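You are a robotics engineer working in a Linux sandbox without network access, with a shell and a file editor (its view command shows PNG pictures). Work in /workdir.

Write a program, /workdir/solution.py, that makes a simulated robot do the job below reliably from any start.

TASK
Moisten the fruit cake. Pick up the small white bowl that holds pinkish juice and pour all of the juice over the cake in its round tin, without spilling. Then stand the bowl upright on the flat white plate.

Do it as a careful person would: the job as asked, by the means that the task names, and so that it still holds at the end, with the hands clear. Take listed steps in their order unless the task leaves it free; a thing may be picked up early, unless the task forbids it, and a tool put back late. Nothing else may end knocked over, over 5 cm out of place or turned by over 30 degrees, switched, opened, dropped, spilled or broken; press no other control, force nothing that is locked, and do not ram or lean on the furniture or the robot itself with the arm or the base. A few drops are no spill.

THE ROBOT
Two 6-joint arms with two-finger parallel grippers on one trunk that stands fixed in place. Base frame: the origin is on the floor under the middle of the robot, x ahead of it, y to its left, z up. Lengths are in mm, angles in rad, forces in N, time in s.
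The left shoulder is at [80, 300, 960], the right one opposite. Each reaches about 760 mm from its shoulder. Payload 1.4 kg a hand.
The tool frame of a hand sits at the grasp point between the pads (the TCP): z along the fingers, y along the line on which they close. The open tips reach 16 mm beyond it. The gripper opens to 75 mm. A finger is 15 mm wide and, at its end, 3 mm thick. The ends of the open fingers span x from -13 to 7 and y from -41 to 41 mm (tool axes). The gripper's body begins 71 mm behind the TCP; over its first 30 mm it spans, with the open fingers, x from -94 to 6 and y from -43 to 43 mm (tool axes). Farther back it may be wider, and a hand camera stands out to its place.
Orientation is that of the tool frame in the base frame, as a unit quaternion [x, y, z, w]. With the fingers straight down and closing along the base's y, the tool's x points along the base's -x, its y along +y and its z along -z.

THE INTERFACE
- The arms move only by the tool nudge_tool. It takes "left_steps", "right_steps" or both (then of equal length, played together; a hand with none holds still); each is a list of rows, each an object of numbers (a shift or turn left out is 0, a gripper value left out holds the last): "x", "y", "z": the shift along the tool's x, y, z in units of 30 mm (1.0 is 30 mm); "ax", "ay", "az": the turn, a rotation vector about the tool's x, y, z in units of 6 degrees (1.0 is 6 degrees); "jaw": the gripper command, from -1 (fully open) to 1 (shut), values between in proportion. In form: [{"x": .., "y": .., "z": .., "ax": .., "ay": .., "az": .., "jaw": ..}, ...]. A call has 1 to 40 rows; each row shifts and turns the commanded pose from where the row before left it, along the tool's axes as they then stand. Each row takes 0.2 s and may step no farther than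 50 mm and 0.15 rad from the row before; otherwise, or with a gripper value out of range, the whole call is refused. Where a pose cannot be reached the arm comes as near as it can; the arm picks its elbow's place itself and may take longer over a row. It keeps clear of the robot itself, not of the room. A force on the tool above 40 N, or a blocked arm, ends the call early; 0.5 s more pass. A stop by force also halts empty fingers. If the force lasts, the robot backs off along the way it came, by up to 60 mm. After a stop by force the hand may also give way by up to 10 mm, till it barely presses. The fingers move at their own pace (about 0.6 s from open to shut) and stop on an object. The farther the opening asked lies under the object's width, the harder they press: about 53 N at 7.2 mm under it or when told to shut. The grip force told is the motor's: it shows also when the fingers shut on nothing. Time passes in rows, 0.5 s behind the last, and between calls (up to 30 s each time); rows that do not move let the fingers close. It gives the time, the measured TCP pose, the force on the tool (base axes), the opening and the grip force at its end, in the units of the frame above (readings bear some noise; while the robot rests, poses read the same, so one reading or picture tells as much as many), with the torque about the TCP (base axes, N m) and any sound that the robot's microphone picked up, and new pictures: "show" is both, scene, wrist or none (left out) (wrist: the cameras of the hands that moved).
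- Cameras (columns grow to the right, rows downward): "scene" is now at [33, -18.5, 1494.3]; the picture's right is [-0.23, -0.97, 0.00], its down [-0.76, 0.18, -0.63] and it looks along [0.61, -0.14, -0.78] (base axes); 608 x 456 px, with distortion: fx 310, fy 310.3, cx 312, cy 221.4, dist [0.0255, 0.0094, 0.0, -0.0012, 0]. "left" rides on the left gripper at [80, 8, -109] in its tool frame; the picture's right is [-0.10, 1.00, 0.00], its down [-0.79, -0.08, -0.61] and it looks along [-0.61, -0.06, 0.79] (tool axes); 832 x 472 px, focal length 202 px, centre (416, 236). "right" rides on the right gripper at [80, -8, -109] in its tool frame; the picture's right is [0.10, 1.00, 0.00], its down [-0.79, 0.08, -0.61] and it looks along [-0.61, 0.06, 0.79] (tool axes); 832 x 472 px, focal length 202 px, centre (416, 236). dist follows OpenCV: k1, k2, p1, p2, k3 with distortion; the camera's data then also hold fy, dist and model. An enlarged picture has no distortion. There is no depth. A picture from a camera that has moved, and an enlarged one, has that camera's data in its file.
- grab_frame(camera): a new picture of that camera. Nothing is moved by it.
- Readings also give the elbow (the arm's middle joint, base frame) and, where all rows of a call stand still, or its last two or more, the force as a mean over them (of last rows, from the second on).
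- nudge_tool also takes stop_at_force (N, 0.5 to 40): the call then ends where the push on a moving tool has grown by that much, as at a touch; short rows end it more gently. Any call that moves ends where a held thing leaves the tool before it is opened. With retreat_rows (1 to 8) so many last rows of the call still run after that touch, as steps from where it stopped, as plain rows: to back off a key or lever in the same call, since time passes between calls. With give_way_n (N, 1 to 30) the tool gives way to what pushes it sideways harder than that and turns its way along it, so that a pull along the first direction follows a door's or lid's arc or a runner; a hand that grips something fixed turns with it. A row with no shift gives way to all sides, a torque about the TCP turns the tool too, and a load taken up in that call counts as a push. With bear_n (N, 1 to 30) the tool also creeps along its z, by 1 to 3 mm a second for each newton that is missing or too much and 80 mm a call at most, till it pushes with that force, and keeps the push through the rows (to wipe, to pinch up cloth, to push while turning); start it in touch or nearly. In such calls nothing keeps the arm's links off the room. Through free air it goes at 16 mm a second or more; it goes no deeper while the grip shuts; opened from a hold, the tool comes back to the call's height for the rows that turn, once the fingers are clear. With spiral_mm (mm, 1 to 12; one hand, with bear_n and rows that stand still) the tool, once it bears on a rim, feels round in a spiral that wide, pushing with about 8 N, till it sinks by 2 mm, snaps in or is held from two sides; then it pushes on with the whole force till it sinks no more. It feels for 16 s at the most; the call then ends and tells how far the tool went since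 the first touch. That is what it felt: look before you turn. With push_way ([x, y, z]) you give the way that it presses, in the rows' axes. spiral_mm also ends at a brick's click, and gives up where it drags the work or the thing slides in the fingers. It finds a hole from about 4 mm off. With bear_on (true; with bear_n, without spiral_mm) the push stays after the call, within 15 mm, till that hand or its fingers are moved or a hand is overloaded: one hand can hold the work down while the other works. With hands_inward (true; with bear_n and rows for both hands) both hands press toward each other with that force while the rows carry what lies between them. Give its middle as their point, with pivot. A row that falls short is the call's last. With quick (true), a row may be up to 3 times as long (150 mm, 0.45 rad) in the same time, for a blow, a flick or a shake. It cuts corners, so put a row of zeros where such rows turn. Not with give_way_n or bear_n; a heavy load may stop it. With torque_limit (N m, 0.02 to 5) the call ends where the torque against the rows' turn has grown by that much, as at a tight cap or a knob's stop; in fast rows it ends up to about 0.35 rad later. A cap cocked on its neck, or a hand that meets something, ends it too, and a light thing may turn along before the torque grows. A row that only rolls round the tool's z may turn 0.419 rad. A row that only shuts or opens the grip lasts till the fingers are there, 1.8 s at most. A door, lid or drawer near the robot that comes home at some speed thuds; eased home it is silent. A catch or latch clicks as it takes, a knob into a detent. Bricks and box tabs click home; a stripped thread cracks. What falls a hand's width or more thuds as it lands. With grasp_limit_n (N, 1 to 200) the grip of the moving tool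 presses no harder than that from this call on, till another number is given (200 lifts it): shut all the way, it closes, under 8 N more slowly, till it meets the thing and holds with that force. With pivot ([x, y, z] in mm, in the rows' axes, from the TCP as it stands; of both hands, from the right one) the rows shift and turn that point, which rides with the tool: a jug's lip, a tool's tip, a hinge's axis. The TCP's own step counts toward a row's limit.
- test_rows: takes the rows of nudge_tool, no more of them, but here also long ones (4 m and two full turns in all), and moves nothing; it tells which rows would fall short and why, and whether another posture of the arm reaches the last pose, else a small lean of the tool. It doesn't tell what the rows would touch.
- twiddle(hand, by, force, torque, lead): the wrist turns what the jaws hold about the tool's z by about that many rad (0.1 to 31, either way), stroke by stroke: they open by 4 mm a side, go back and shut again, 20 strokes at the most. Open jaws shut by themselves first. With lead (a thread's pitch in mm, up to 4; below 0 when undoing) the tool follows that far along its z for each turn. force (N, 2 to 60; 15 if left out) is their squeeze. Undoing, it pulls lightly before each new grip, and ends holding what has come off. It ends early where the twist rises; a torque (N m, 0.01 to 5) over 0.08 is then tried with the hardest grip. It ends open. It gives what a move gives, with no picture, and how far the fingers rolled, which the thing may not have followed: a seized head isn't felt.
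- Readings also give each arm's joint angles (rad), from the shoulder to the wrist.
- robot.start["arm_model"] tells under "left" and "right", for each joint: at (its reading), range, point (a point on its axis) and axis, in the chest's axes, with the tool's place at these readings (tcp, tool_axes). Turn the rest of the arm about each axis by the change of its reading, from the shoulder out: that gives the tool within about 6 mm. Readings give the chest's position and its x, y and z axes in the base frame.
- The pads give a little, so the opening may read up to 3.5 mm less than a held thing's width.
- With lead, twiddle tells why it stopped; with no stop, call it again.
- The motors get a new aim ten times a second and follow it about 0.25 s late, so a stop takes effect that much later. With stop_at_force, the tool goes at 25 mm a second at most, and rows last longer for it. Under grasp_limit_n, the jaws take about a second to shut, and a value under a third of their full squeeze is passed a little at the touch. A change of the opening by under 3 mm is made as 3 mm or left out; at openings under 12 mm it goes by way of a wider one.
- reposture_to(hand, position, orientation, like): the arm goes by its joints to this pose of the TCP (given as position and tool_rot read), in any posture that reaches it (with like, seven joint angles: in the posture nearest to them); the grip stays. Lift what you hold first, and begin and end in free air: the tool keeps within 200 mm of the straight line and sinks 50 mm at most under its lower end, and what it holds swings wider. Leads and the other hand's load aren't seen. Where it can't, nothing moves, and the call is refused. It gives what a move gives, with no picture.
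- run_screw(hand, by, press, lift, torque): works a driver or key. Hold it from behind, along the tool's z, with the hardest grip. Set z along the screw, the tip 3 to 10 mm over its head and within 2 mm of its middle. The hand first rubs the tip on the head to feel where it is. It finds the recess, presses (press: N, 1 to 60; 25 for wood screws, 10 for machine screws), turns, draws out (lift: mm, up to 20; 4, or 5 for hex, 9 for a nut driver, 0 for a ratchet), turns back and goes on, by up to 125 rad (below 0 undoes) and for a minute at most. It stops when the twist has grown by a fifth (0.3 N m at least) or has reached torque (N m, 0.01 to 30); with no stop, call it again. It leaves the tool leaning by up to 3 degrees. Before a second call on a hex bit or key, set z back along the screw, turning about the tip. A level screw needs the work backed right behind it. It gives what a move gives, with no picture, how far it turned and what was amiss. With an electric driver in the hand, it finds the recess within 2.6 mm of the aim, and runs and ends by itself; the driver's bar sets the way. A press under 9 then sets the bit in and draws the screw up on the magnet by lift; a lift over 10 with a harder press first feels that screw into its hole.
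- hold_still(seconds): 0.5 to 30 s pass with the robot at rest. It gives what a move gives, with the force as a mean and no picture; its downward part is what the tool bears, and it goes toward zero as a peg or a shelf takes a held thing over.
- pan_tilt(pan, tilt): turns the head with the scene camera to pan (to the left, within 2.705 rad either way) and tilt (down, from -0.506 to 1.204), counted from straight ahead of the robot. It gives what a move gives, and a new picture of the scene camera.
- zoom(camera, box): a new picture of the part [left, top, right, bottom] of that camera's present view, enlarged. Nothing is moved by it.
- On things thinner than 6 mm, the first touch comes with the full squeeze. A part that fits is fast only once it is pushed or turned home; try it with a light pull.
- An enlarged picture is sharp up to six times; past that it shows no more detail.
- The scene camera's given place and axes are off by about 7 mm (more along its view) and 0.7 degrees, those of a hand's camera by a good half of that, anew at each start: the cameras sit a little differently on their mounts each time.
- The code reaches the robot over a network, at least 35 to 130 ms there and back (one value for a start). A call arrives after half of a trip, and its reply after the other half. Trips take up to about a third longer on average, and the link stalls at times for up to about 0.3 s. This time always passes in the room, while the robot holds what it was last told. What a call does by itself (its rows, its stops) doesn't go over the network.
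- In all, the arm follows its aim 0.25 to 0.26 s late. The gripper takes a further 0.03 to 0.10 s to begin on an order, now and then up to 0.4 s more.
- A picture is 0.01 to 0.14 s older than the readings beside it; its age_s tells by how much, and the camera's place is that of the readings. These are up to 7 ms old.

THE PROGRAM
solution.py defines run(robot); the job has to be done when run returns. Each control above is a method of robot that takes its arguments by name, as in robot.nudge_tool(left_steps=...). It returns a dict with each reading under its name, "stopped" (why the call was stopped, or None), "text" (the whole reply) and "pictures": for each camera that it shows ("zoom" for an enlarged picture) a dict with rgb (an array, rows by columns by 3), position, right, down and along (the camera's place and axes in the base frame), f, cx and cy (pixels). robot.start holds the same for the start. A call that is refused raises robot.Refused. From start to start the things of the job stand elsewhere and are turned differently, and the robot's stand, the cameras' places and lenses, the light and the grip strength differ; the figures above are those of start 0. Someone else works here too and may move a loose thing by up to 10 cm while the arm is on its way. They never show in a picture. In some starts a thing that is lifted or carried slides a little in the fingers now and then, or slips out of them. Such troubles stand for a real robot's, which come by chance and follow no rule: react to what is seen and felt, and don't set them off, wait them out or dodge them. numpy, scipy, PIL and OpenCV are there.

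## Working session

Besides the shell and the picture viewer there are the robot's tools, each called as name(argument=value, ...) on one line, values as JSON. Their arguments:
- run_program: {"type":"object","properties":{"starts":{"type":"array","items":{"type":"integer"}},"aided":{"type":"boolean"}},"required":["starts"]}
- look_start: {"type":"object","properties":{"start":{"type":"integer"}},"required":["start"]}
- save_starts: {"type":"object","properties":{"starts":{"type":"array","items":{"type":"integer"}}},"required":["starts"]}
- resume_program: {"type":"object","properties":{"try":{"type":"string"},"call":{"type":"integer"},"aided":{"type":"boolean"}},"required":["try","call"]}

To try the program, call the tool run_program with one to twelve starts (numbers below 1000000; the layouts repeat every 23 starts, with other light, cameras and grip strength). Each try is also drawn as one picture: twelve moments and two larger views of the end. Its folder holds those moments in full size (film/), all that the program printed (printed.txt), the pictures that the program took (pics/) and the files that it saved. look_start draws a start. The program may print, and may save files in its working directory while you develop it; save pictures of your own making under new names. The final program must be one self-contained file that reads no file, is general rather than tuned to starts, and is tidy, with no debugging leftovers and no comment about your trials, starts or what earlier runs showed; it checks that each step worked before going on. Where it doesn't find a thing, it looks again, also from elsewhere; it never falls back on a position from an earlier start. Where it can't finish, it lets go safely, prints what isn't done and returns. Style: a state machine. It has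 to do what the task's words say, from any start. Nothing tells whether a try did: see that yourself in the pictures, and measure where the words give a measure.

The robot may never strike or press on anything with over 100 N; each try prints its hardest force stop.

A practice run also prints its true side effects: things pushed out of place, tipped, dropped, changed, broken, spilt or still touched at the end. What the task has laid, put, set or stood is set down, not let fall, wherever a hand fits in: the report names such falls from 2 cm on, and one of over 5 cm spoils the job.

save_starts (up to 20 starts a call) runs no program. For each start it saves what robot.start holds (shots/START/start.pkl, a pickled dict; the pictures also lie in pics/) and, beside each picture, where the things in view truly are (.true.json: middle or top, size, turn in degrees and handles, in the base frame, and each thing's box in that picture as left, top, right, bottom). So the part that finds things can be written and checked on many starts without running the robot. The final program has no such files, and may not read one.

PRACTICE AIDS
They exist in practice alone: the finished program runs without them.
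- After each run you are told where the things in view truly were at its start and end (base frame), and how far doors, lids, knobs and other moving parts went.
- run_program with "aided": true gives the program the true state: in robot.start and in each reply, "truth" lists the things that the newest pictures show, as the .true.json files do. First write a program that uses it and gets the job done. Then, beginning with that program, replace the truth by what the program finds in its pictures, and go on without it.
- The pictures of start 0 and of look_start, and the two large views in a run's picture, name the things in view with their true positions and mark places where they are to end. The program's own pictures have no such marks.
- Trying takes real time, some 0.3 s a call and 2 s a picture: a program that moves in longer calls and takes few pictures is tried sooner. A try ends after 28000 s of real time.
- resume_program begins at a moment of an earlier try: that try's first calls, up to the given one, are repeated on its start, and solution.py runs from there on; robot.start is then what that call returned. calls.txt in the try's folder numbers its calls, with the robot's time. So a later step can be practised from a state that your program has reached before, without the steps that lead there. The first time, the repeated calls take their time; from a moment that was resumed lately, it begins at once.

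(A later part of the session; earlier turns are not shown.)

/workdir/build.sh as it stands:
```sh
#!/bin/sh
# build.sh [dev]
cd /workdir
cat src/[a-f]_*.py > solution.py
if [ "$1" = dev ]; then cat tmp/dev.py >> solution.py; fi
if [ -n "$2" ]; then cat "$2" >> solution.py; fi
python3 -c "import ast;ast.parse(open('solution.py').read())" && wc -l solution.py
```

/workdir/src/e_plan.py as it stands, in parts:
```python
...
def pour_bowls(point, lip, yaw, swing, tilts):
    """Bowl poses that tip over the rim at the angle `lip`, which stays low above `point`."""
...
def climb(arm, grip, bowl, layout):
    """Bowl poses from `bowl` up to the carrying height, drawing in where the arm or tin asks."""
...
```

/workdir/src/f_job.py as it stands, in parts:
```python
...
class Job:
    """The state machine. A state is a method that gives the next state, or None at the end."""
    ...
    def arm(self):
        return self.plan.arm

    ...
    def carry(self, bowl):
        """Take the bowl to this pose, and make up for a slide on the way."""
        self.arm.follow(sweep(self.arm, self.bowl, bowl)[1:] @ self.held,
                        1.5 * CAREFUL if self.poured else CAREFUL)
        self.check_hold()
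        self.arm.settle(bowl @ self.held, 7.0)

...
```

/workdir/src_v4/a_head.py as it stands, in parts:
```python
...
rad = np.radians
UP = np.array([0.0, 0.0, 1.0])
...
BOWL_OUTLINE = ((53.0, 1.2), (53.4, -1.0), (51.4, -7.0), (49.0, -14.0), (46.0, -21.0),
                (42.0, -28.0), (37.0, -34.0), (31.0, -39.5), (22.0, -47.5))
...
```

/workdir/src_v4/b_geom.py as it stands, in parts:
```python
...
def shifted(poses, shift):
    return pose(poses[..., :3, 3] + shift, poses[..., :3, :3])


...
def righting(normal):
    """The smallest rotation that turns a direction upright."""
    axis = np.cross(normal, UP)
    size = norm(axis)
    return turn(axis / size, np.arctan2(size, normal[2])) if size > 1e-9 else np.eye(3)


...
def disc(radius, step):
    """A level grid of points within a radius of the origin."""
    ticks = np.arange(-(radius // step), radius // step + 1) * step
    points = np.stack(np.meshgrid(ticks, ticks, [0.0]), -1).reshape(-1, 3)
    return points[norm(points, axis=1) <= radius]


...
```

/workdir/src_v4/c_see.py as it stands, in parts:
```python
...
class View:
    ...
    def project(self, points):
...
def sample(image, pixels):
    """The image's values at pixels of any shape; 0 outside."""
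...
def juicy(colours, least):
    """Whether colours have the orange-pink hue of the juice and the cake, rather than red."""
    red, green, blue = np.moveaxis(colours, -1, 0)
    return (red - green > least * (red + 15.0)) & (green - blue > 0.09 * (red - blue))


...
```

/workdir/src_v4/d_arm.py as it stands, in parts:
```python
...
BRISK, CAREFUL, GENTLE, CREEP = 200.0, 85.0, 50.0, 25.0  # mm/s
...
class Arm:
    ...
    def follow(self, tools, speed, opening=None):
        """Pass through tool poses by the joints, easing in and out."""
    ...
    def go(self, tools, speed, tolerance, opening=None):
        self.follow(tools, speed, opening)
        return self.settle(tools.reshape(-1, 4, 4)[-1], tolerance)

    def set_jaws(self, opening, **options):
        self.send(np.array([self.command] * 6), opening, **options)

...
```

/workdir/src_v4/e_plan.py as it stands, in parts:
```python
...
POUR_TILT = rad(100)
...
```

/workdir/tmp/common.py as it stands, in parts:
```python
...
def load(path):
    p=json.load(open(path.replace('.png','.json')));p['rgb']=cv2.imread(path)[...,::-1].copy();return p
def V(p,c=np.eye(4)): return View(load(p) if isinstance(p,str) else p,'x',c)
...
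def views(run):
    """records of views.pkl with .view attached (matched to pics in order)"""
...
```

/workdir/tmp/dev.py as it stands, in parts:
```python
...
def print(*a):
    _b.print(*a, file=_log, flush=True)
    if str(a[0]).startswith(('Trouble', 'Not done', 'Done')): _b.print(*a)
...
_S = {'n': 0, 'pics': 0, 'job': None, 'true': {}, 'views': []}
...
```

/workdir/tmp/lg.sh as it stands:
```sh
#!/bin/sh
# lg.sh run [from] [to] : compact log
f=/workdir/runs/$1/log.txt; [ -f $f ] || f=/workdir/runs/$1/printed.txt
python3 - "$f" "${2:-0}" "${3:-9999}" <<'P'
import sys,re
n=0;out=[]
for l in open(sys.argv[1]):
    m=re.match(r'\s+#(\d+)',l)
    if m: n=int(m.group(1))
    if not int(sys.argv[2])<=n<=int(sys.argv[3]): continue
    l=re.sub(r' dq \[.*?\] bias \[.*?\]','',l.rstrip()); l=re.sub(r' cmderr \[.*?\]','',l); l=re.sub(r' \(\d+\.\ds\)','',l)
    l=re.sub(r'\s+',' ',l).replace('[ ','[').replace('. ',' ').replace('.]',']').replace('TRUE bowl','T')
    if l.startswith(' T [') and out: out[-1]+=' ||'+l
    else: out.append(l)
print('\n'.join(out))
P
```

```bash
cd /workdir && ls runs/022_start60 runs/022_start60/pics | head -60; python3 -c "
import json;print(json.dumps(json.load(open('shots/14/pics/000_scene.true.json')),indent=0)[:1500])"; cat runs/022_start60/printed.txt | tail -5; sh tmp/lg.sh 022_start60 0 32
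```

```text
runs/022_start60:
calls.txt
film
film.png
log.txt
pics
printed.txt
raw.pkl
solution.py
views.pkl

runs/022_start60/pics:
000_left.json
000_left.png
000_right.json
000_right.png
000_scene.json
000_scene.png
004_left.json
004_left.png
008_right.json
008_right.png
009_scene.json
009_scene.png
010_zoom.json
010_zoom.png
013_left.json
013_left.png
016_left.json
016_left.png
058_scene.json
058_scene.png
059_zoom.json
059_zoom.png
062_right.json
062_right.png
066_right.json
066_right.png
080_right.json
080_right.png
089_scene.json
089_scene.png
093_zoom.json
093_zoom.png
097_right.json
097_right.png
101_right.json
101_right.png
116_scene.json
116_scene.png
117_zoom.json
117_zoom.png
{
"time_s": 0.0,
"things": [
{
"name": "small bowl",
"centre": [
747.0,
37.0,
925.0
],
"size": [
108.0,
106.0,
49.0
],
"yaw": -21.0,
"tilt": 0,
"foot_top_z": [
900.0,
949.0
],
"box": [
283,
177,
319,
205
]
},
{
"name": "cake tin",
"centre": [
587.0,
-247.0,
937.0
],
"size": [
242.0,
242.0,
75.0
],
"yaw": -102.0,
"tilt": 0,
"foot_top_z": [
900.0,
975.0
],
"box": [
362,
191,
462,
276
]
},
{
"name": "plate",
"top": [
508.0,
228.0,
906.0
],
"size": [
117.0,
117.0
],
"yaw": -176.0
},
{
"name": "side plate",
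"centre": [
508.0,
228.0,
910.0
],
"size": [
200.0,
197.0,
20.0
],
"yaw": -176.0,
"tilt": 0,
"foot_top_z": [
900.0,
920.0
],
"box": [
176,
227,
260,
291
]
},
{
"name": "teaspoon",
"centre": [
530.0,
449.0,
906.0
],
"size": [
138.0,
28.0,
13.0
],
"yaw": -90.0,
"tilt": 1,
"foot_top_z": [
898.0,
914.0
],
"handles": [
[
530.0,
475.0,
906.0
]
]
},
{
"name": "fruit cake",
"centre": [
588.0,
-247.0,
930.0
],
"corners": [
[
676.0,
-315.0,
943.0
],
[
656.0,
-158.0,
943.0
],
[
498.0,
-179.0,
943.0
],
[
519.0,
-336.0,
943.0
]
],
"top_z": 965.0,
"box": [
364,
199,
455,
258
]
},
{
"name": "top drawer",
"centre": [
632.0,
450.0,
779.0
],
"handles": [
[
387.0,
450.0,
797.0
]
],
"moves": "slides",
"axis": [
-1.0,
0.0,
0.0
],
"now": 0.0,
"shut_open": [
0.0,
475.0
],
"box": [
48,
303,
255,
330
]
},
{
"name": "right middle cupboard door",
"centre": [
434.0,
-299.0,
511.0
],
"handles": [
[
387.0,
-186.0,
747.0
]
],
"moves": "turns",
"axis": [
0.0,
0.0,
1.0
],
"pivot": [
425.0,
-448.0,
509.0
],
"no
Done: the juice is on the cake and the bowl stands on the plate.
 T [747 37 925] tilt 0
 TRUE cake tin [587 -247 937]
 TRUE side plate [508 228 910]
== survey
 #1 l 16r t=3.8 at [256.3 300.9 1053 ] spare 131 w 75.1 F 2
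 #2 l 14r t=7.2 at [266.8 563.1 1160.8] spare 186 w 75.1 F 5
 #3 l 1r t=7.9 at [266.9 563 1160.6] spare 186 w 75.1 F 3
 mount_error: [-6.7 -2.3 -2.8]
 #4 r 16r t=11.8 at [253.4 -300.1 1053.7] spare 131 w 75.1 F 2
 #5 r 14r t=15.1 at [268 -561.5 1161.1] spare 185 w 75.1 F 2
 #6 r 1r t=15.9 at [268 -561.5 1161 ] spare 185 w 75.1 F 2
 mount_error: [-2.3 3.2 -2.6]
 #7 pan_tilt {'pan': 0.0, 'tilt': 0.85} t=17.1
 seek_ring: R118 [607.4 -234.9 959.4] off [-12.6 1.1 -15.6] tilt [0.3 -0.7] sup 1.00
 find_plate: [512.5 243.6 920 ]
 #8 zoom {'camera': 'scene', 'box': [256, 140, 336, 199]} t=None
 seek_ring: R52 [758.9 54.5 942.2] off [11.3 -0.2 -9.7] tilt [0.2 -0.8] sup 1.00
 juice_share: 0.261 wall 1.00
== approach
 best_plan: left finger 1 lean 57 skew 12 yaw 205 pours False cost 9.25
 #9 l 20r t=26.2 at [592.2 86.4 1044.9] spare 18 w 49.0 F 6
 #10 l 1r t=26.9 at [592.2 86.3 1044.9] spare 19 w 49.0 F 6
 seek_ring: R52 [743.8 50.6 915.3] off [-8.2 -3.3 -32.2] tilt [6.1 -1.4] sup 1.00
 twist [1 -6.2 0 ] 14.3 middle [756.8 47.8 947.5]
 best_plan: left finger 1 lean 63 skew 20 yaw 200 pours False cost 14.19
== aim
 #11 l 11r t=31.4 at [681.4 54.5 1024.1] spare 9 w 52.9 F 3
 #12 l 1r t=32.2 at [681.3 54.4 1023.8] spare 9 w 52.9 F 2
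 seek_ring: R52 [765 43 946.6] off [8.3 -4.7 -0.9] tilt [1.3 0.2] sup 1.00
 twist [1.7 -7.4 0 ] 13.3 middle [766.8 43.3 947.5]
 best_plan: None
 best_plan: left finger 1 lean 63 skew 40 yaw 180 pours False cost 18.15
== take
 #13 l 17r t=37.1 at [711.3 48.5 927.2] spare 1 w 61.0 F 7
 #14 l 4r t=38.5 at [717.1 43.8 960.5] spare 2 w 61.0 F 3
 #15 l 7r t=40.5 at [716.3 44.7 951.2] spare 2 w 61.0 F 5
 #16 l 6r t=42.4 at [716.9 45 949.4] spare 2 w 61.0 F 8
 TRUE MOVED side plate [508 228 910] -> [509 228 913]
 #17 l 4r t=43.8 at [712 45.5 948.6] spare 4 w 61.0 F 13
 #18 l 6r t=49.8 at [713.4 43.6 946.4] spare 2 w 4.1 F 7 || T [737 59 932] tilt 28
 TRUE MOVED side plate [508 228 912] -> [509 226 912]
 #19 l 6r t=51.6 at [719.7 41.9 948.4] spare 1 w 3.1 F 7 || T [738 58 932] tilt 29
== lift
 #20 l 32r t=58.6 at [708.9 44.9 1020.8] spare 13 w 3.1 F 13 || T [724 59 932] tilt 26 | est [756.4 62.8 1014.5] tilt 32
 TRUE MOVED side plate [509 226 914] -> [509 226 910]
 #21 l 10r t=61.1 at [691.2 52 962.1] spare 10 w 3.1 F 17 || T [732 55 943] tilt 25 | est [736.6 70.9 948.2] tilt 23
 #22 l 7r t=63.1 at [698.5 50.6 970.6] spare 10 w 3.1 F 1 || T [739 54 953] tilt 27 | est [744.4 69.6 958.5] tilt 24
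 #23 l 8r t=65.3 at [670.2 62 1020.1] spare 16 w 3.1 F 5 || T [714 63 1002] tilt 26 | est [715.9 81.1 1007.2] tilt 23
 #24 l 8r t=67.4 at [670.9 64 1044.9] spare 14 w 3.1 F 14 || T [716 65 1029] tilt 27 | est [717.2 82.9 1034 ] tilt 25
== carry_to_counter
== set_down
 #25 l 14r t=70.8 at [510.4 1.6 1057.2] spare 15 w 3.1 F 3 || T [557 -1 1026] tilt 4 | est [555.1 21.4 1042.1] tilt 1
 #26 l 4r t=72.2 at [507.1 0.9 1054.2] spare 15 w 3.1 F 9 || T [553 -1 1022] tilt 3 | est [551.4 21.3 1038.9] tilt 0
 #27 l 8r t=74.3 at [519 -8.8 1000.6] spare 33 w 3.1 F 0 || T [565 -11 970] tilt 3 | est [563.4 11.6 985.4] tilt 1
 #28 l 4r t=75.7 at [519.6 -8.2 992.8] spare 36 w 3.1 F 3 || T [565 -11 961] tilt 3 | est [563.8 12.4 977.5] tilt 0
 #29 l 8r t=77.8 at [519.6 -8.5 963 ] spare 50 w 3.1 F 4 || T [565 -11 932] tilt 3 | est [563.8 12.1 947.6] tilt 0
 #30 l 2r t=78.8 at [519.3 -8.7 961.6] spare 50 w 3.1 F 3 || T [565 -11 930] tilt 3 | est [563.5 11.9 946.2] tilt 0
 #31 l 4r t=80.2 at [519.7 -8.6 957.1] spare 53 w 3.1 F 1 || T [565 -11 926] tilt 3 | est [563.9 12.1 941.8] tilt 1
 #32 l 2r t=81.1 at [521.6 -9.9 956.5] spare 53 w 3.1 F 2 || T [567 -12 926] tilt 4 | est [565.9 10.7 941.4] tilt 1
```

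```bash
cd /workdir && cat > tmp/t21.py <<'P'
exec(open('tmp/common.py').read())
# juice level per run: fit level circle to juicy mask in hand view
radii,zs=np.array(BOWL_OUTLINE).T
seen={}
for d in sorted(glob.glob('/workdir/runs/0[12]*')):
    run=os.path.basename(d);n=int(run.split('start')[1])
    if not os.path.exists(d+'/views.pkl'): continue
    try: vs,pics=views(run)
    except Exception as e: continue
    c=[v for v in vs if v['kind']=='ring' and v['camera']!='scene' and v['radius']==52 and 'pic' in v]
    if len(c)<2: continue
    v=c[1];W=V(v['pic'],v['correction'])
    m=juicy(W.rgb,0.1).astype(np.float32)
    R=righting(v['normal']);best=(0,0)
    op=disc(48.,1.)@R+v['middle']   # opening samples
    obs=sample(m,W.project(op))>.5
    for depth in np.arange(10,44,.5):
        r=np.interp(-depth,zs[::-1],radii[::-1])-4.0
        P=W.position+(op-W.position)*(((v['middle']-depth*v['normal']-W.position)@v['normal'])/((op-W.position)@v['normal']))[:,None]
        pred=norm(P-(v['middle']-depth*v['normal']),axis=1)<r
        iou=(pred&obs).sum()/max((pred|obs).sum(),1)
        if iou>best[0]: best=(iou,depth,r)
    seen.setdefault(n%23,[]).append((n,best))
for k in sorted(seen): print(k,[(n,round(b[0],2),b[1]) for n,b in seen[k]][:8])
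# static spill angle
g=np.stack(np.meshgrid(np.arange(-52,52,1.),np.arange(-52,52,1.),np.arange(-43,0,.5)),-1).reshape(-1,3)
g=g[np.hypot(g[:,0],g[:,1])<np.interp(g[:,2],zs[::-1],radii[::-1])-3.5]
for depth in (14,16,18,20,22,24,26,28,30):
    vol=(g[:,2]<-depth).sum()*.5/1000
    for a in range(5,90):
        h=g[:,2]*np.cos(rad(a))-g[:,0]*np.sin(rad(a)); 
        if (h<-50*np.sin(rad(a))).sum()*.5/1000<vol: break
    print(depth,round(vol),a)
P
python3 tmp/t21.py
```

```text
0 [(23, np.float64(0.97), np.float64(33.0)), (207, np.float64(0.96), np.float64(33.0)), (207, np.float64(0.96), np.float64(33.0))]
1 [(24, np.float64(0.93), np.float64(33.0))]
2 [(209, np.float64(0.92), np.float64(32.5))]
3 [(210, np.float64(0.97), np.float64(33.0))]
4 [(211, np.float64(0.93), np.float64(33.0))]
5 [(212, np.float64(0.93), np.float64(33.5))]
6 [(6, np.float64(0.96), np.float64(33.0)), (213, np.float64(0.96), np.float64(32.5))]
7 [(7, np.float64(0.89), np.float64(32.5))]
8 [(8, np.float64(0.95), np.float64(33.0))]
9 [(9, 0, 0), (32, np.float64(0.97), np.float64(33.0))]
10 [(10, np.float64(0.92), np.float64(32.5))]
11 [(11, np.float64(0.95), np.float64(32.5))]
12 [(12, 0, 0), (35, np.float64(0.95), np.float64(33.0))]
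13 [(13, np.float64(0.94), np.float64(33.0))]
14 [(14, 0, 0), (14, 0, 0), (14, np.float64(0.86), np.float64(32.5)), (14, np.float64(0.93), np.float64(33.0)), (37, np.float64(0.94), np.float64(33.5)), (14, 0, 0), (37, 0, 0), (14, 0, 0)]
15 [(15, np.float64(0.95), np.float64(33.0)), (15, np.float64(0.76), np.float64(33.5)), (38, np.float64(0.96), np.float64(33.0))]
16 [(16, np.float64(0.92), np.float64(33.0)), (200, np.float64(0.96), np.float64(33.5))]
17 [(17, np.float64(0.94), np.float64(33.0)), (201, np.float64(0.95), np.float64(33.5)), (201, np.float64(0.96), np.float64(33.0))]
18 [(18, np.float64(0.95), np.float64(33.0)), (202, np.float64(0.96), np.float64(33.0))]
19 [(203, np.float64(0.93), np.float64(33.0))]
20 [(20, np.float64(0.93), np.float64(32.5)), (43, np.float64(0.94), np.float64(33.0)), (43, np.float64(0.94), np.float64(33.0))]
21 [(205, np.float64(0.9), np.float64(33.0))]
22 [(206, np.float64(0.95), np.float64(33.0))]
14 125 17
16 113 20
18 100 22
20 89 25
22 77 27
24 67 30
26 57 32
28 47 35
30 38 38
```

```bash
cd /workdir && sed -i 's/GRIP_TIPS, TIPPING_POINT = .*/GRIP_TIPS, TIPPING_POINT = rad([0, 7, 12, 16, 20, 24]), np.array([40.0, 0.0, -30.0])/' src/e_plan.py && ./build.sh dev
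```

```text
1426 solution.py
```

run_program(starts=[175,198,221], aided=true)

```text
start 175: the program ran to its end; ended at 248 s after 109 calls; force stops 0; side effects: none; picture: runs/023_start175/film.png
truly, at the start (base frame, mm): small bowl middle [747.0, 37.0, 925.0], turned -21.0 degrees; cake tin middle [587.0, -247.0, 937.0], turned -102.0 degrees; plate top [508.0, 228.0, 906.0], turned -176.0 degrees; side plate middle [508.0, 228.0, 910.0], turned -176.0 degrees; teaspoon middle [530.0, 449.0, 906.0], turned -90.0 degrees; fruit cake middle [588.0, -247.0, 930.0]; top drawer middle [632.0, 450.0, 779.0], slid to 0.0 (shut 0.0, open 475.0); right middle cupboard door middle [434.0, -299.0, 511.0], turned to 0.0 degrees (shut 0.0, open 108.0); second drawer middle [632.0, 450.0, 635.0], slid to 0.0 (shut 0.0, open 475.0)
truly, at the end (base frame, mm): small bowl middle [506.0, 227.0, 931.0], turned 7.0 degrees; cake tin middle [587.0, -247.0, 937.0], turned -102.0 degrees; plate top [508.0, 228.0, 906.0], turned -176.0 degrees; teaspoon middle [530.0, 449.0, 906.0], turned -90.0 degrees
truly, parts that move: top drawer slides from 0 (shut) to 475 (open) mm: 0 at the start, 0 to 0 on the way, 0 at the end; right middle cupboard door turns from 0 (shut) to 108 (open) degrees: 0 at the start, 0 to 0 on the way, 0 at the end; second drawer slides from 0 (shut) to 475 (open) mm: 0 at the start, 0 to 0 on the way, 0 at the end; left middle cupboard door turns from 0 (shut) to 108 (open) degrees: 0 at the start, 0 to 0 on the way, 0 at the end
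Done: the juice is on the cake and the bowl stands on the plate.

start 198: the program ran to its end; ended at 129 s after 53 calls; force stops 0; side effects: none; picture: runs/023_start198/film.png
truly, at the start (base frame, mm): small bowl middle [747.0, 37.0, 925.0], turned -21.0 degrees; cake tin middle [587.0, -247.0, 937.0], turned -102.0 degrees; plate top [508.0, 228.0, 906.0], turned -176.0 degrees; side plate middle [508.0, 228.0, 910.0], turned -176.0 degrees; teaspoon middle [530.0, 449.0, 906.0], turned -90.0 degrees; fruit cake middle [588.0, -247.0, 930.0]; top drawer middle [632.0, 450.0, 779.0], slid to 0.0 (shut 0.0, open 475.0); right middle cupboard door middle [434.0, -299.0, 511.0], turned to 0.0 degrees (shut 0.0, open 108.0); second drawer middle [632.0, 450.0, 635.0], slid to 0.0 (shut 0.0, open 475.0)
truly, at the end (base frame, mm): small bowl middle [508.0, 227.0, 931.0], turned -23.0 degrees; cake tin middle [587.0, -247.0, 937.0], turned -102.0 degrees; plate top [508.0, 228.0, 906.0], turned -176.0 degrees; teaspoon middle [530.0, 449.0, 906.0], turned -90.0 degrees
truly, parts that move: top drawer slides from 0 (shut) to 475 (open) mm: 0 at the start, 0 to 0 on the way, 0 at the end; right middle cupboard door turns from 0 (shut) to 108 (open) degrees: 0 at the start, 0 to 0 on the way, 0 at the end; second drawer slides from 0 (shut) to 475 (open) mm: 0 at the start, 0 to 0 on the way, 0 at the end
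Done: the juice is on the cake and the bowl stands on the plate.

start 221: the program ran to its end; ended at 128 s after 52 calls; force stops 0; side effects: none; picture: runs/023_start221/film.png
truly, at the start (base frame, mm): small bowl middle [747.0, 37.0, 925.0], turned -21.0 degrees; cake tin middle [587.0, -247.0, 937.0], turned -102.0 degrees; plate top [508.0, 228.0, 906.0], turned -176.0 degrees; side plate middle [508.0, 228.0, 910.0], turned -176.0 degrees; teaspoon middle [530.0, 449.0, 906.0], turned -90.0 degrees; fruit cake middle [588.0, -247.0, 930.0]; top drawer middle [632.0, 450.0, 779.0], slid to 0.0 (shut 0.0, open 475.0); right middle cupboard door middle [434.0, -299.0, 511.0], turned to 0.0 degrees (shut 0.0, open 108.0); second drawer middle [632.0, 450.0, 635.0], slid to 0.0 (shut 0.0, open 475.0)
truly, at the end (base frame, mm): small bowl middle [512.0, 245.0, 931.0], turned -4.0 degrees; cake tin middle [587.0, -247.0, 937.0], turned -102.0 degrees; teaspoon middle [530.0, 449.0, 906.0], turned -90.0 degrees
truly, parts that move: top drawer slides from 0 (shut) to 475 (open) mm: 0 at the start, 0 to 0 on the way, 0 at the end; right middle cupboard door turns from 0 (shut) to 108 (open) degrees: 0 at the start, 0 to 0 on the way, 0 at the end; second drawer slides from 0 (shut) to 475 (open) mm: 0 at the start, 0 to 0 on the way, 0 at the end
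Done: the juice is on the cake and the bowl stands on the plate.
```

```bash
cd /workdir && python3 tmp/slides.py 023; sh tmp/lg.sh 023_start198 9 26; echo; sh tmp/lg.sh 023_start175 9 62
```

```text
023_start175 L 14 | right finger -1 lean 57 tip 24 yaw 165 pours > right finger -1 lean 54 tip 0 yaw 150 pours  > right finger -1 lean 54 tip 0 yaw 150 pours  | w [5.1, 5.9, 2.4, 6.2, 5.9] | err (array([-2.,  3.,  0.]), '3') off [-2. -1.] troubles 0
023_start198 L 14 | right finger -1 lean 57 tip 24 yaw 165 pours | w [5.9] | err (array([-8.,  2., -4.]), '2') off [ 0. -1.] troubles 0
023_start221 L 14 | right finger -1 lean 57 tip 24 yaw 165 pours | w [5.5, 5.2, 4.8, 4.4, 4.8, 4.4] | err (array([23.,  4.,  2.]), '10') off [ 4. 17.] troubles 0
 #9 r 23r t=25.6 at [641.1 3.2 1042.2] spare 20 w 44.0 F 10
 #10 r 1r t=26.4 at [641 3.3 1042.4] spare 21 w 44.0 F 8
 seek_ring: R52 [750.5 43.1 963.3] off [-6.2 6.6 15.8] tilt [-2.8 1.9] sup 1.00
 twist [2.9 1.6 0 ] [0 0 -11.9] middle [746.5 45.7 947.5]
 best_plan: right finger -1 lean 57 tip 24 yaw 165 pours True cost 7.69
== aim
 #11 r 11r t=30.3 at [680.6 21.1 1018.7] spare 27 w 44.0 F 4
 #12 r 4r t=31.6 at [682.3 22.8 1012.6] spare 27 w 44.0 F 13
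 #13 r 1r t=32.5 at [682 23.5 1012.4] spare 27 w 44.0 F 8
 seek_ring: R52 [758.2 35.8 948.5] off [1.6 -0.7 1 ] tilt [-0.3 -0.2] sup 1.00
 twist [2.9 2 0 ] [10.2 -9.2 -12.5] middle [757.9 35.6 947.5]
 best_plan: right finger -1 lean 57 tip 24 yaw 165 pours True cost 7.67
== take
 #14 r 12r t=36.1 at [705.6 48.1 927.5] spare 17 w 44.0 F 9
 #15 r 6r t=40.1 at [707 49.8 930.4] spare 16 w 9.2 F 5 || T [745 37 929] tilt 14
 #16 r 6r t=41.9 at [705.6 49.5 924.1] spare 17 w 5.9 F 3 || T [744 39 931] tilt 25
== lift
 #17 r 16r t=45.7 at [697.7 45.5 951.8] spare 19 w 5.9 F 9 || T [736 35 957] tilt 24 | est [742.8 33.4 960.6] tilt 23
 #18 r 9r t=48.1 at [673.7 36.4 1026.6] spare 21 w 5.9 F 10 || T [711 29 1032] tilt 24 | est [718.8 24.1 1035.3] tilt 23
== carry_to_cake
 #19 r 28r t=54.3 at [599 -142.9 1046.2] spare 63 w 5.9 F 3 || T [593 -181 1034] tilt 4 | est [600.1 -189.1 1035.1] tilt 1
 #20 r 1r t=55.1 at [599 -143 1046.2] spare 63 w 5.9 F 3 || T [593 -181 1034] tilt 4 | est [600.1 -189.2 1035.1] tilt 1
 still_there: True R118 off [-7.8 -5.5 -1.9] flat [-11.2 -2.6 0 ] sup 0.84
== pour
 #21 r 2r t=56.3 at [598.8 -143.6 1047.4] spare 62 w 5.9 F 4 || T [593 -182 1035] tilt 5 | est [599.5 -189.8 1036.3] tilt 1
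 #22 r 29r t=62.7 at [597.9 -173.4 1093 ] spare 79 w 5.9 F 7 || T [589 -183 1055] tilt 49 | est [598.6 -195.4 1050.9] tilt 50
 #23 r 29r t=69.1 at [595.2 -249.8 1128.3] spare 129 w 5.9 F 2 || T [585 -221 1096] tilt 98 | est [597.5 -232.7 1084 ] tilt 98
 #24 hold_still {'seconds': 2.5} t=72.2 || T [585 -221 1096] tilt 98 | est [597.5 -232.7 1084 ] tilt 98
 #25 r 24r t=77.6 at [597.6 -147.5 1060.5] spare 60 w 5.9 F 2 || T [591 -188 1048] tilt 6 | est [598 -193.5 1048.6] tilt 3
 #26 r 6r t=79.4 at [598.9 -146.7 1052.6] spare 61 w 5.9 F 2 || T [593 -188 1041] tilt 5 | est [599.2 -192.9 1041.4] tilt 2

 #9 r 23r t=26.1 at [634 -1.7 1041.4] spare 29 w 44.0 F 10
 #10 r 1r t=26.9 at [634.2 -1.5 1040.8] spare 29 w 44.0 F 8
 seek_ring: R52 [747.5 41 961.2] off [-4 8.8 13.7] tilt [-1.8 2.2] sup 1.00
 twist [2.8 0.5 0 ] [0 0 -12] middle [745 44.1 947.5]
 best_plan: right finger -1 lean 57 tip 24 yaw 165 pours True cost 7.79
== aim
 #11 r 11r t=30.8 at [675 17.3 1017 ] spare 26 w 44.0 F 4
 #12 r 1r t=31.6 at [675 17.4 1016.9] spare 26 w 44.0 F 5
 seek_ring: R52 [754.6 30.1 948.6] off [3.1 -2.1 1.1] tilt [-0.4 -0.2] sup 1.00
 twist [2.8 1 0 ] [6.5 -11.9 -12.5] middle [754.2 29.9 947.5]
 best_plan: right finger -1 lean 57 tip 24 yaw 165 pours True cost 7.80
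== take
 #13 r 12r t=35.2 at [700.6 43.3 936.2] spare 15 w 44.0 F 9
 #14 r 2r t=36.1 at [700.4 45.9 934.4] spare 16 w 44.0 F 9
 #15 r 6r t=40.3 at [701 46.8 929.5] spare 16 w 6.5 F 1 || T [749 39 930] tilt 20
 #16 r 6r t=42.1 at [700.9 46.8 929.4] spare 16 w 6.5 F 1
== lift
 #17 r 17r t=46.1 at [692.2 42 957.4] spare 20 w 5.1 F 12 || T [740 35 959] tilt 24 | est [737.1 29.3 966.5] tilt 24
 #18 r 8r t=48.3 at [666.3 32.2 1029.8] spare 26 w 5.1 F 7 || T [713 28 1034] tilt 25 | est [716.1 17.9 1034 ] tilt 23
== carry_to_counter
== set_down
 #19 r 15r t=51.9 at [503.3 46.4 1058 ] spare 85 w 5.1 F 10 || T [543 32 1043] tilt 4 | est [546.1 22.2 1041.3] tilt 1
 #20 r 4r t=53.2 at [500.4 42.9 1048.9] spare 88 w 5.1 F 4 || T [539 28 1034] tilt 3 | est [542.8 18.2 1031.9] tilt 0
 #21 r 7r t=55.2 at [497.9 42 1002.4] spare 119 w 5.1 F 1 || T [537 26 988] tilt 4 | est [540.5 17.6 985.6] tilt 1
 #22 r 4r t=56.6 at [499.8 42.7 990.8] spare 120 w 5.1 F 3 || T [538 27 976] tilt 3 | est [542.2 17.9 973.9] tilt 0
 #23 r 7r t=58.6 at [500.9 43.3 964.3] spare 132 w 5.1 F 1 || T [539 28 950] tilt 3 | est [543.3 18.5 947.4] tilt 0
 #24 r 2r t=59.5 at [501 44 961.6] spare 134 w 5.1 F 4 || T [540 28 948] tilt 4 | est [543.7 19.5 945.1] tilt 0
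 #25 r 4r t=60.9 at [500.9 42.9 954.4] spare 138 w 5.1 F 0 || T [539 28 941] tilt 4 | est [543.6 18.4 938 ] tilt 0
 #26 r 2r t=61.9 at [501.6 43.4 950.4] spare 139 w 5.1 F 2 || T [540 28 937] tilt 4 | est [544.3 18.9 933.9] tilt 0
 #27 r 2r t=62.9 at [500.9 44 946 ] spare 141 w 5.1 F 2 || T [540 28 933] tilt 4 | est [543.7 19.5 929.6] tilt 0
 #28 r 2r t=63.9 at [501.4 43.1 942.1] spare 142 w 5.1 F 2 || T [539 28 928] tilt 4 | est [544.1 18.5 925.7] tilt 0
 #29 r 2r t=64.8 at [501.8 43.4 939.7] spare 144 w 5.1 F 1 || T [540 28 926] tilt 4 | est [544.6 18.9 923.3] tilt 1
 #30 r 2r t=65.8 at [502.6 43.9 939.3] spare 144 w 5.1 F 2 || T [541 29 926] tilt 4 | est [545.4 19.4 923 ] tilt 1
 #31 r 2r t=66.8 at [503.8 45.3 939.3] spare 145 w 5.1 F 2 || T [543 30 926] tilt 5 | est [546.8 20.9 923.3] tilt 2
== let_go
 #32 r 6r t=68.8 at [506 46.5 942.7] spare 145 w 44.0 F 1 || T [545 31 925] tilt 0
 #33 r 12r t=71.8 at [496.3 36.1 1012.2] spare 134 w 44.0 F 2
== survey
 #34 r 7r t=73.8 at [478.7 22.2 1051 ] spare 126 w 44.0 F 3
 #35 r 21r t=78.5 at [273.1 -572 1150.8] spare 185 w 75.1 F 2
 #36 pan_tilt {'pan': 0.0, 'tilt': 0.85} t=79.6
 seek_ring: R118 [591.8 -252.1 972.4] off [-16.2 7.9 -2.6] tilt [-0.3 -0.1] sup 1.00
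 find_plate: [510.5 224.8 920 ]
 #37 zoom {'camera': 'scene', 'box': [252, 175, 356, 253]} t=None
 seek_ring: R52 [549 26.7 945.7] off [2.8 6.2 -0.7] tilt [-0.2 0.1] sup 1.00
 juice_share: 0.368 wall 1.00
== approach
 best_plan: right finger -1 lean 54 tip 0 yaw 150 pours True cost 0.63
 #38 r 21r t=87.7 at [454.3 14.9 1044.1] spare 62 w 44.0 F 10
 #39 r 1r t=88.4 at [454.3 14.8 1044.3] spare 62 w 44.0 F 6
 seek_ring: R52 [547.5 28.8 945.3] off [0.2 2.2 -2.2] tilt [1.2 0.2] sup 1.00
 twist [2.2 -0 0 ] [3.8 -9.6 -12.3] middle [549.6 29.1 947.5]
 best_plan: right finger -1 lean 54 tip 0 yaw 150 pours True cost 0.72
== aim
 #40 r 12r t=92.6 at [480.2 25.8 1023.6] spare 107 w 44.0 F 4
 #41 r 4r t=94.0 at [480.6 24.9 1016 ] spare 112 w 44.0 F 3
 #42 r 1r t=94.7 at [480.6 24.8 1015.8] spare 112 w 44.0 F 1
 seek_ring: R52 [549.9 23.8 947.1] off [2.5 -2.9 -0.4] tilt [-0.3 -0.2] sup 0.97
 twist [2.2 0.4 0 ] [1.6 -12.1 -11.5] middle [549.4 23.6 947.5]
 best_plan: right finger -1 lean 54 tip 0 yaw 150 pours True cost 0.66
== take
 #43 r 13r t=98.6 at [506.2 48.7 934.5] spare 119 w 44.0 F 2
 #44 r 6r t=102.8 at [506.9 49.9 935 ] spare 119 w 6.2 F 2 || T [544 31 925] tilt 1
 #45 r 6r t=104.5 at [506.9 49.9 935 ] spare 119 w 5.9 F 2
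== lift
 #46 r 17r t=108.5 at [507.3 51 963.3] spare 107 w 5.9 F 6 || T [545 32 951] tilt 1 | est [547.6 27.9 952.3] tilt 1
 #47 r 9r t=110.9 at [507.3 49.9 1045.4] spare 66 w 2.4 F 5 || T [555 37 1015] tilt 1 | est [547.6 26.8 1034.3] tilt 1
== carry_to_counter
== set_down
 #48 r 6r t=112.7 at [497.9 42.6 1066.6] spare 73 w 2.4 F 6 || T [550 31 1041] tilt 5 | est [547 19.5 1037.4] tilt 1
 #49 r 8r t=114.9 at [495.8 42 1014.6] spare 106 w 2.4 F 3 || T [549 30 989] tilt 5 | est [545 19.1 985.4] tilt 1
 #50 r 4r t=116.3 at [495.4 41.5 1007.6] spare 111 w 2.4 F 1 || T [549 29 983] tilt 5 | est [545 18.6 979.1] tilt 1
 #51 r 2r t=117.3 at [495.4 41.6 1007.2] spare 111 w 2.4 F 0 || T [549 29 983] tilt 5 | est [545 18.8 978.7] tilt 1
 #52 r 2r t=118.3 at [495 41.2 1005.2] spare 111 w 2.4 F 2 || T [549 29 981] tilt 5 | est [544.8 18.5 976.9] tilt 0
 #53 r 7r t=120.3 at [494.2 41 976.4] spare 126 w 2.4 F 1 || T [548 28 952] tilt 5 | est [543.9 18.1 948.1] tilt 0
 #54 r 2r t=121.2 at [494 41.6 970.7] spare 126 w 2.4 F 5 || T [547 29 945] tilt 4 | est [543.5 18.8 942 ] tilt 0
 #55 r 4r t=122.6 at [495 42 965.1] spare 127 w 2.4 F 2 || T [548 29 940] tilt 5 | est [544.5 19 936.5] tilt 0
 #56 r 2r t=123.6 at [494.2 41.8 960.1] spare 130 w 2.4 F 5 || T [547 29 935] tilt 4 | est [543.6 18.9 931.4] tilt 0
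 #57 r 2r t=124.6 at [495.1 41.8 956.4] spare 131 w 2.4 F 1 || T [548 29 932] tilt 4 | est [544.6 18.8 927.8] tilt 0
 #58 r 2r t=125.6 at [495.3 42.6 952.4] spare 132 w 2.4 F 1 || T [548 30 927] tilt 4 | est [544.8 19.6 923.8] tilt 0
 #59 r 2r t=126.5 at [495.9 42.3 950.9] spare 134 w 2.4 F 2 || T [549 30 926] tilt 5 | est [545.5 19.4 922.4] tilt 0
 #60 r 2r t=127.5 at [497 43.7 950.7] spare 135 w 2.4 F 1 || T [550 32 926] tilt 5 | est [546.9 21.1 922.5] tilt 1
 #61 r 2r t=128.5 at [497.7 44.3 950.2] spare 137 w 2.4 F 3 || T [551 32 927] tilt 6 | est [547.8 21.8 922.3] tilt 1
== let_go
 #62 r 6r t=130.5 at [498.7 44.9 951.9] spare 137 w 44.3 F 2 || T [554 32 925] tilt 0
```

View /workdir/runs/023_start198/film.png

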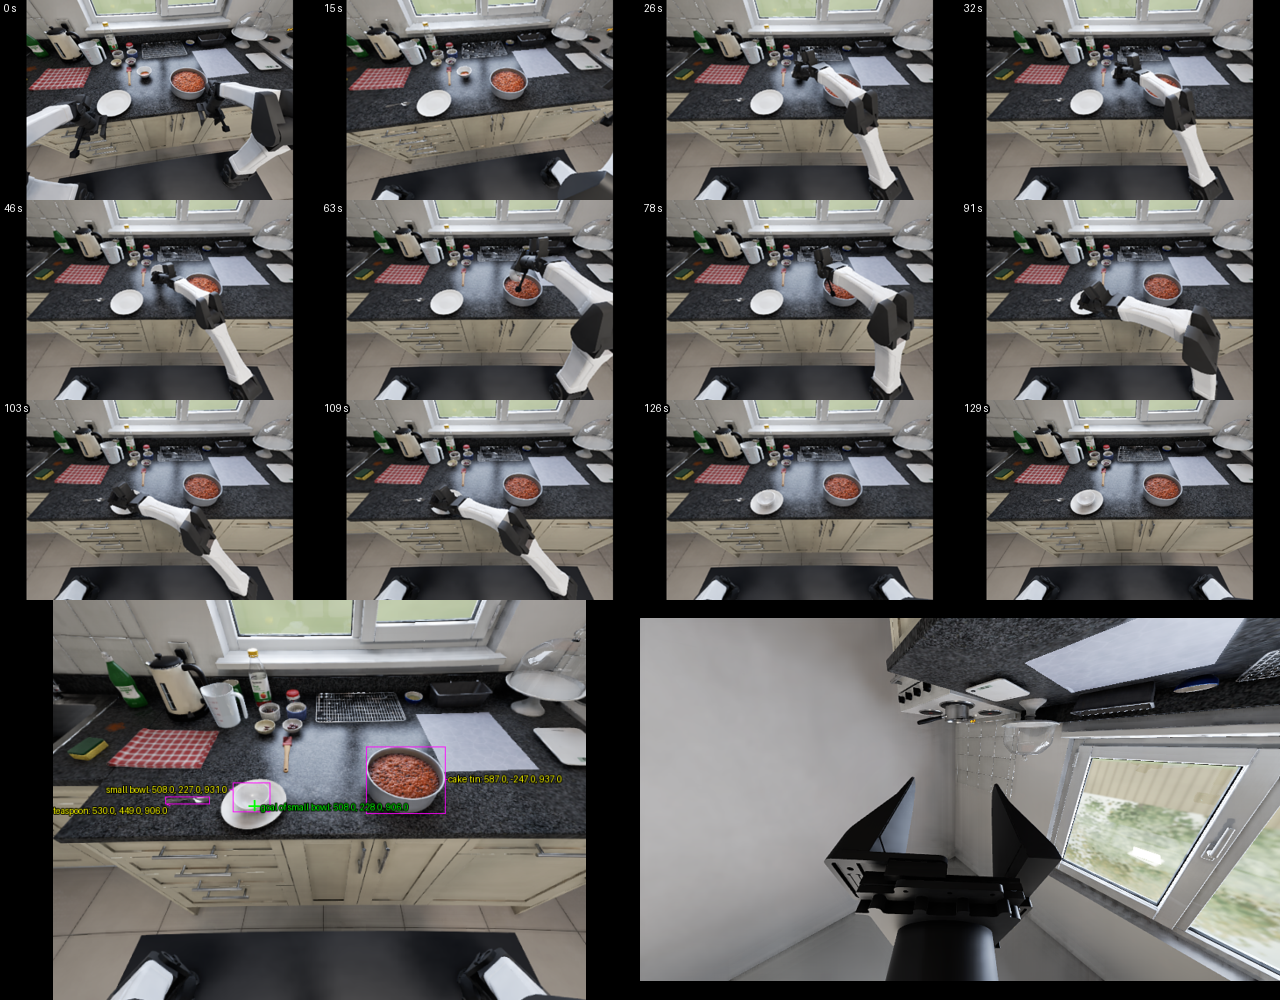

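```bash
cd /workdir && sh tmp/lg.sh 023_start221 12 48
```

```text
 #12 r 1r t=31.5 at [651.8 28.9 1012.8] spare 22 w 44.0 F 8
 seek_ring: R52 [731.2 40.8 949.4] off [2.1 -3.4 1.9] tilt [-0.3 0 ] sup 1.00
 twist [3 1.1 0 ] [-20.2 -3.6 -12.4] middle [730.8 40.9 947.5]
 best_plan: right finger -1 lean 57 tip 24 yaw 165 pours True cost 8.34
== take
 #13 r 12r t=35.7 at [677.7 54.9 936.4] spare 13 w 44.0 F 6
 #14 r 4r t=37.1 at [678 57.2 934 ] spare 13 w 44.0 F 3
 #15 r 6r t=41.3 at [677 57.4 925.8] spare 13 w 6.3 F 2 || T [747 38 931] tilt 23
 #16 r 6r t=43.1 at [677 57.4 925.6] spare 13 w 5.5 F 2
== lift
 #17 r 16r t=46.8 at [667.9 60.5 948.7] spare 13 w 5.5 F 4 || T [738 42 952] tilt 23 | est [713.2 48.4 956.9] tilt 23
 #18 r 9r t=49.2 at [635.8 52.6 1024.8] spare 21 w 5.5 F 10 || T [705 36 1029] tilt 23 | est [681 40.4 1033.3] tilt 23
== carry_to_cake
 #19 r 28r t=55.3 at [570.4 -125.8 1048.4] spare 54 w 5.2 F 5 || T [600 -172 1035] tilt 7 | est [571.4 -171.9 1036.9] tilt 2
 #20 r 1r t=56.1 at [570.5 -125.8 1048.2] spare 53 w 5.2 F 4 || T [600 -173 1035] tilt 7 | est [571.5 -172.5 1034.6] tilt 2
 still_there: True R118 off [-6.9 -8.1 -3.1] flat [-12.4 -3.8 0 ] sup 0.62
== pour
 #21 r 4r t=57.7 at [570.2 -125.8 1052 ] spare 52 w 5.2 F 7 || T [600 -174 1039] tilt 8 | est [570.9 -172.5 1038.4] tilt 2
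 #22 r 4r t=59.0 at [569.1 -129.3 1054.2] spare 51 w 5.2 F 7 || T [598 -177 1042] tilt 7 | est [569.6 -176.3 1041.5] tilt 1
 #23 r 4r t=60.4 at [569.7 -130.4 1051.6] spare 51 w 5.2 F 2 || T [598 -178 1040] tilt 7 | est [569.8 -177.4 1039.2] tilt 1
 #24 r 30r t=66.9 at [572.6 -161 1077.8] spare 70 w 5.2 F 6 || T [597 -180 1038] tilt 47 | est [571.5 -183.1 1034.5] tilt 48
 #25 r 30r t=73.5 at [574.4 -238.9 1114.5] spare 124 w 4.8 F 2 || T [602 -217 1081] tilt 97 | est [575.9 -220.1 1069.7] tilt 98
 #26 hold_still {'seconds': 2.5} t=76.5 || T [602 -217 1080] tilt 97 | est [575.9 -220.1 1069.7] tilt 98
 #27 r 24r t=81.8 at [570.5 -133 1053.6] spare 48 w 4.8 F 7 || T [602 -184 1043] tilt 10 | est [570.2 -181 1038.9] tilt 1
== inspect
 #28 pan_tilt {'pan': 0.0, 'tilt': 0.85} t=82.9 || T [602 -184 1043] tilt 10 | est [570.2 -181 1038.9] tilt 1
 best_showing: [615 -136.2 1073.9] tilt 25
 #29 r 11r t=85.9 at [631.2 -94.1 1070.9] spare 28 w 4.8 F 6 || T [662 -148 1066] tilt 37 | est [623.8 -141.7 1056.5] tilt 25
 #30 zoom {'camera': 'scene', 'box': [314, 129, 411, 201]} t=None || T [662 -148 1066] tilt 37 | est [623.8 -141.7 1056.5] tilt 25
 seek_ring: R52 [627.2 -143 1072 ] off [13 -3.5 -5.3] tilt [-22.3 -0.8] sup 0.17
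== carry_to_plate
 #31 r 23r t=91.7 at [394.7 148.5 1036 ] spare 83 w 4.4 F 6 || T [463 138 1021] tilt 7 | est [441 134.9 1021.7] tilt 1
 #32 r 7r t=93.8 at [387.7 153.3 1047.8] spare 79 w 4.8 F 3 || T [457 144 1033] tilt 7 | est [435.3 140.3 1031.4] tilt 1
 #33 r 1r t=94.5 at [387.7 153.4 1047.9] spare 79 w 4.8 F 3 || T [457 144 1033] tilt 7 | est [435.3 140.4 1031.5] tilt 1
 seek_ring: R98 [488.3 237.3 922.4] off [-8.7 4 2.4] tilt [0 -0.1] sup 1.00
 twist [2.9 1.2 0 ] [-21.9 -0.3 -14.6] middle [488.4 237 920 ]
== set_down
 #34 r 10r t=97.5 at [410.2 215.8 1064.6] spare 21 w 4.4 F 17 || T [481 204 1052] tilt 11 | est [456.9 199.3 1048.8] tilt 1
 #35 r 6r t=99.3 at [412.1 217.2 1057.7] spare 21 w 4.4 F 2 || T [481 206 1045] tilt 11 | est [458.5 200.5 1041.3] tilt 1
 #36 r 4r t=100.6 at [413.1 218.4 1051.9] spare 22 w 4.4 F 5 || T [481 208 1039] tilt 10 | est [459.5 201.7 1035.3] tilt 0
 #37 r 7r t=102.6 at [429.5 236.2 995.1] spare 23 w 4.4 F 9 || T [497 225 981] tilt 10 | est [475.6 219.4 978.1] tilt 0
 #38 r 1r t=103.3 at [429.6 236.2 995.3] spare 23 w 4.4 F 4 || T [497 225 981] tilt 10 | est [475.7 219.4 978.3] tilt 0
 still_there: True R98 off [2.2 -0.2 0 ] flat [2.2 -0.1 0 ] sup 1.00
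 #39 r 7r t=105.4 at [434.5 245.8 967.6] spare 25 w 4.4 F 9 || T [503 234 953] tilt 10 | est [480.7 229.1 950.6] tilt 0
 #40 r 4r t=106.8 at [435.4 247.7 959.7] spare 25 w 4.4 F 7 || T [504 235 945] tilt 10 | est [481.6 230.9 942.7] tilt 0
 #41 r 2r t=107.7 at [435.9 249 957.9] spare 26 w 4.4 F 1 || T [505 236 943] tilt 10 | est [482.1 232.3 941 ] tilt 0
 #42 r 2r t=108.7 at [435.9 248.8 952.9] spare 27 w 4.4 F 1 || T [505 236 938] tilt 10 | est [482.1 232.1 936 ] tilt 0
 #43 r 2r t=109.6 at [435.8 249.6 949.2] spare 28 w 4.4 F 5 || T [505 237 934] tilt 10 | est [482.1 232.9 932.4] tilt 0
 #44 r 2r t=110.5 at [436 250.5 948.9] spare 30 w 4.4 F 4 || T [506 238 934] tilt 11 | est [482.4 234 932.2] tilt 1
 #45 r 2r t=111.5 at [437.7 252.1 948.3] spare 30 w 4.4 F 3 || T [508 240 935] tilt 12 | est [484.1 235.7 931.7] tilt 2
 #46 r 2r t=112.4 at [438.7 252.6 948 ] spare 31 w 4.4 F 4 || T [508 240 935] tilt 12 | est [485.2 236.2 931.5] tilt 2
== let_go
 #47 r 6r t=114.5 at [438.7 252.6 947.9] spare 31 w 43.7 F 3 || T [512 245 931] tilt 0
 #48 r 12r t=117.5 at [429.7 240.3 1010.5] spare 27 w 43.7 F 8
== survey
```

```bash
cd /workdir && python3 - <<'P'
import json
B=[]
for i in range(23):
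    T={t['name']:t.get('centre',t.get('top')) for t in json.load(open(f'shots/{i}/pics/000_scene.true.json'))['things']}
    B.append(T['small bowl'][:2]); print(i,T['small bowl'][:2],T['cake tin'][:2],T['side plate'][:2])
open('tmp/emu_head.py','w').write('\n_B=np.array(%s)\n'%B)
P
cat > tmp/emu_body.py <<'P'
_done=set()
def _once(k):
    if k in _done: return False
    _done.add(k); print('EMULATE', k); return True
def _L(): 
    if 'L' not in _S: _S['L']=int(np.argmin(norm(_B-_S['true']['small bowl'][:2],axis=1)))
    return _S['L']
def _after(name, fn):
    f=getattr(Job,name)
    @_ft.wraps(f)
    def g(self):
        r=f(self); fn(self); return r
    setattr(Job,name,g)
def _before(name, fn):
    f=getattr(Job,name)
    @_ft.wraps(f)
    def g(self):
        fn(self); return f(self)
    setattr(Job,name,g)
def _drop(j):
    j.arm.set_jaws(14.0); j.arm.set_jaws(0.0)
def _sv(j):
    m={0:('bowl',60,-60),1:('bowl',-25,15),2:('tin',-70,60),3:('plate',50,-80),9:('tin',20,25)}.get(_L())
    if m and _once('moved'): setattr(j.layout,m[0],getattr(j.layout,m[0])+[m[1],m[2],0])
_after('survey',_sv)
def _lift(j):
    if _L()==4 and _once('slip at lift'):
        j.arm.go(shifted(j.arm.tool,22*UP),CREEP,12.); _drop(j)
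_before('lift',_lift)
def _ctp(j):
    if _L()==5 and _once('plate moved late'):
        j.layout.plate=j.layout.plate+[-40,50,0]; j.rest=shifted(j.rest,np.array([-40,50,0.]))
    if _L()==6 and _once('placed off'): j.rest=shifted(j.rest,np.array([-40,20,0.]))
    if _L()==10 and _once('slip over plate'):
        j.carry(climb(j.arm,j.held,j.rest,j.layout)[-1]); j.arm.go(shifted(j.rest,30*UP)@j.held,CAREFUL,5.); _drop(j)
_after('carry_to_plate',_ctp)
def _bp(j):
    global POUR_TILT
    if _L()==7 and _once('short pour'):
        j.arm.follow(pour_bowls(*j.pouring,np.linspace(0,rad(30),5))@j.held,GENTLE); j.arm.follow(pour_bowls(*j.pouring,0.)@j.held,GENTLE); j.poured=True; return j.inspect
_pour=Job.pour
@_ft.wraps(_pour)
def _p2(j): return _bp(j) or _pour(j)
Job.pour=_p2
def _ap(j):
    if _L()==8 and _once('slip over cake'): _drop(j)
_after('pour',_ap)
def _tk(j):
    if _L()==11 and _once('bowl moved late'): j.layout.bowl=j.layout.bowl+[-45,45,0]
_before('take',_tk)
P
cat tmp/emu_head.py tmp/emu_body.py > tmp/emu.py; ./build.sh dev tmp/emu.py
```

```text
0 [483.0, -22.0] [567.0, -279.0] [427.0, 159.0]
1 [687.0, -17.0] [536.0, -279.0] [448.0, 59.0]
2 [659.0, 58.0] [447.0, -200.0] [454.0, 231.0]
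3 [461.0, -9.0] [408.0, -244.0] [403.0, 191.0]
4 [530.0, -30.0] [533.0, -265.0] [421.0, 162.0]
5 [634.0, 24.0] [699.0, -240.0] [482.0, 248.0]
6 [536.0, 125.0] [520.0, -125.0] [550.0, 300.0]
7 [474.0, -20.0] [511.0, -310.0] [407.0, 177.0]
8 [653.0, -7.0] [572.0, -263.0] [401.0, 179.0]
9 [668.0, 53.0] [620.0, -160.0] [474.0, 284.0]
10 [576.0, -19.0] [588.0, -253.0] [392.0, 199.0]
11 [458.0, 10.0] [398.0, -271.0] [413.0, 212.0]
12 [662.0, 62.0] [598.0, -187.0] [440.0, 134.0]
13 [514.0, -5.0] [660.0, -225.0] [454.0, 185.0]
14 [747.0, 37.0] [587.0, -247.0] [508.0, 228.0]
15 [682.0, 58.0] [629.0, -195.0] [530.0, 282.0]
16 [492.0, -52.0] [480.0, -285.0] [432.0, 178.0]
17 [491.0, -1.0] [491.0, -262.0] [405.0, 198.0]
18 [493.0, 9.0] [396.0, -273.0] [396.0, 228.0]
19 [637.0, 58.0] [594.0, -201.0] [398.0, 183.0]
20 [725.0, 22.0] [504.0, -197.0] [486.0, 210.0]
21 [530.0, 20.0] [497.0, -186.0] [450.0, 200.0]
22 [645.0, 17.0] [497.0, -258.0] [427.0, 242.0]
1478 solution.py
```

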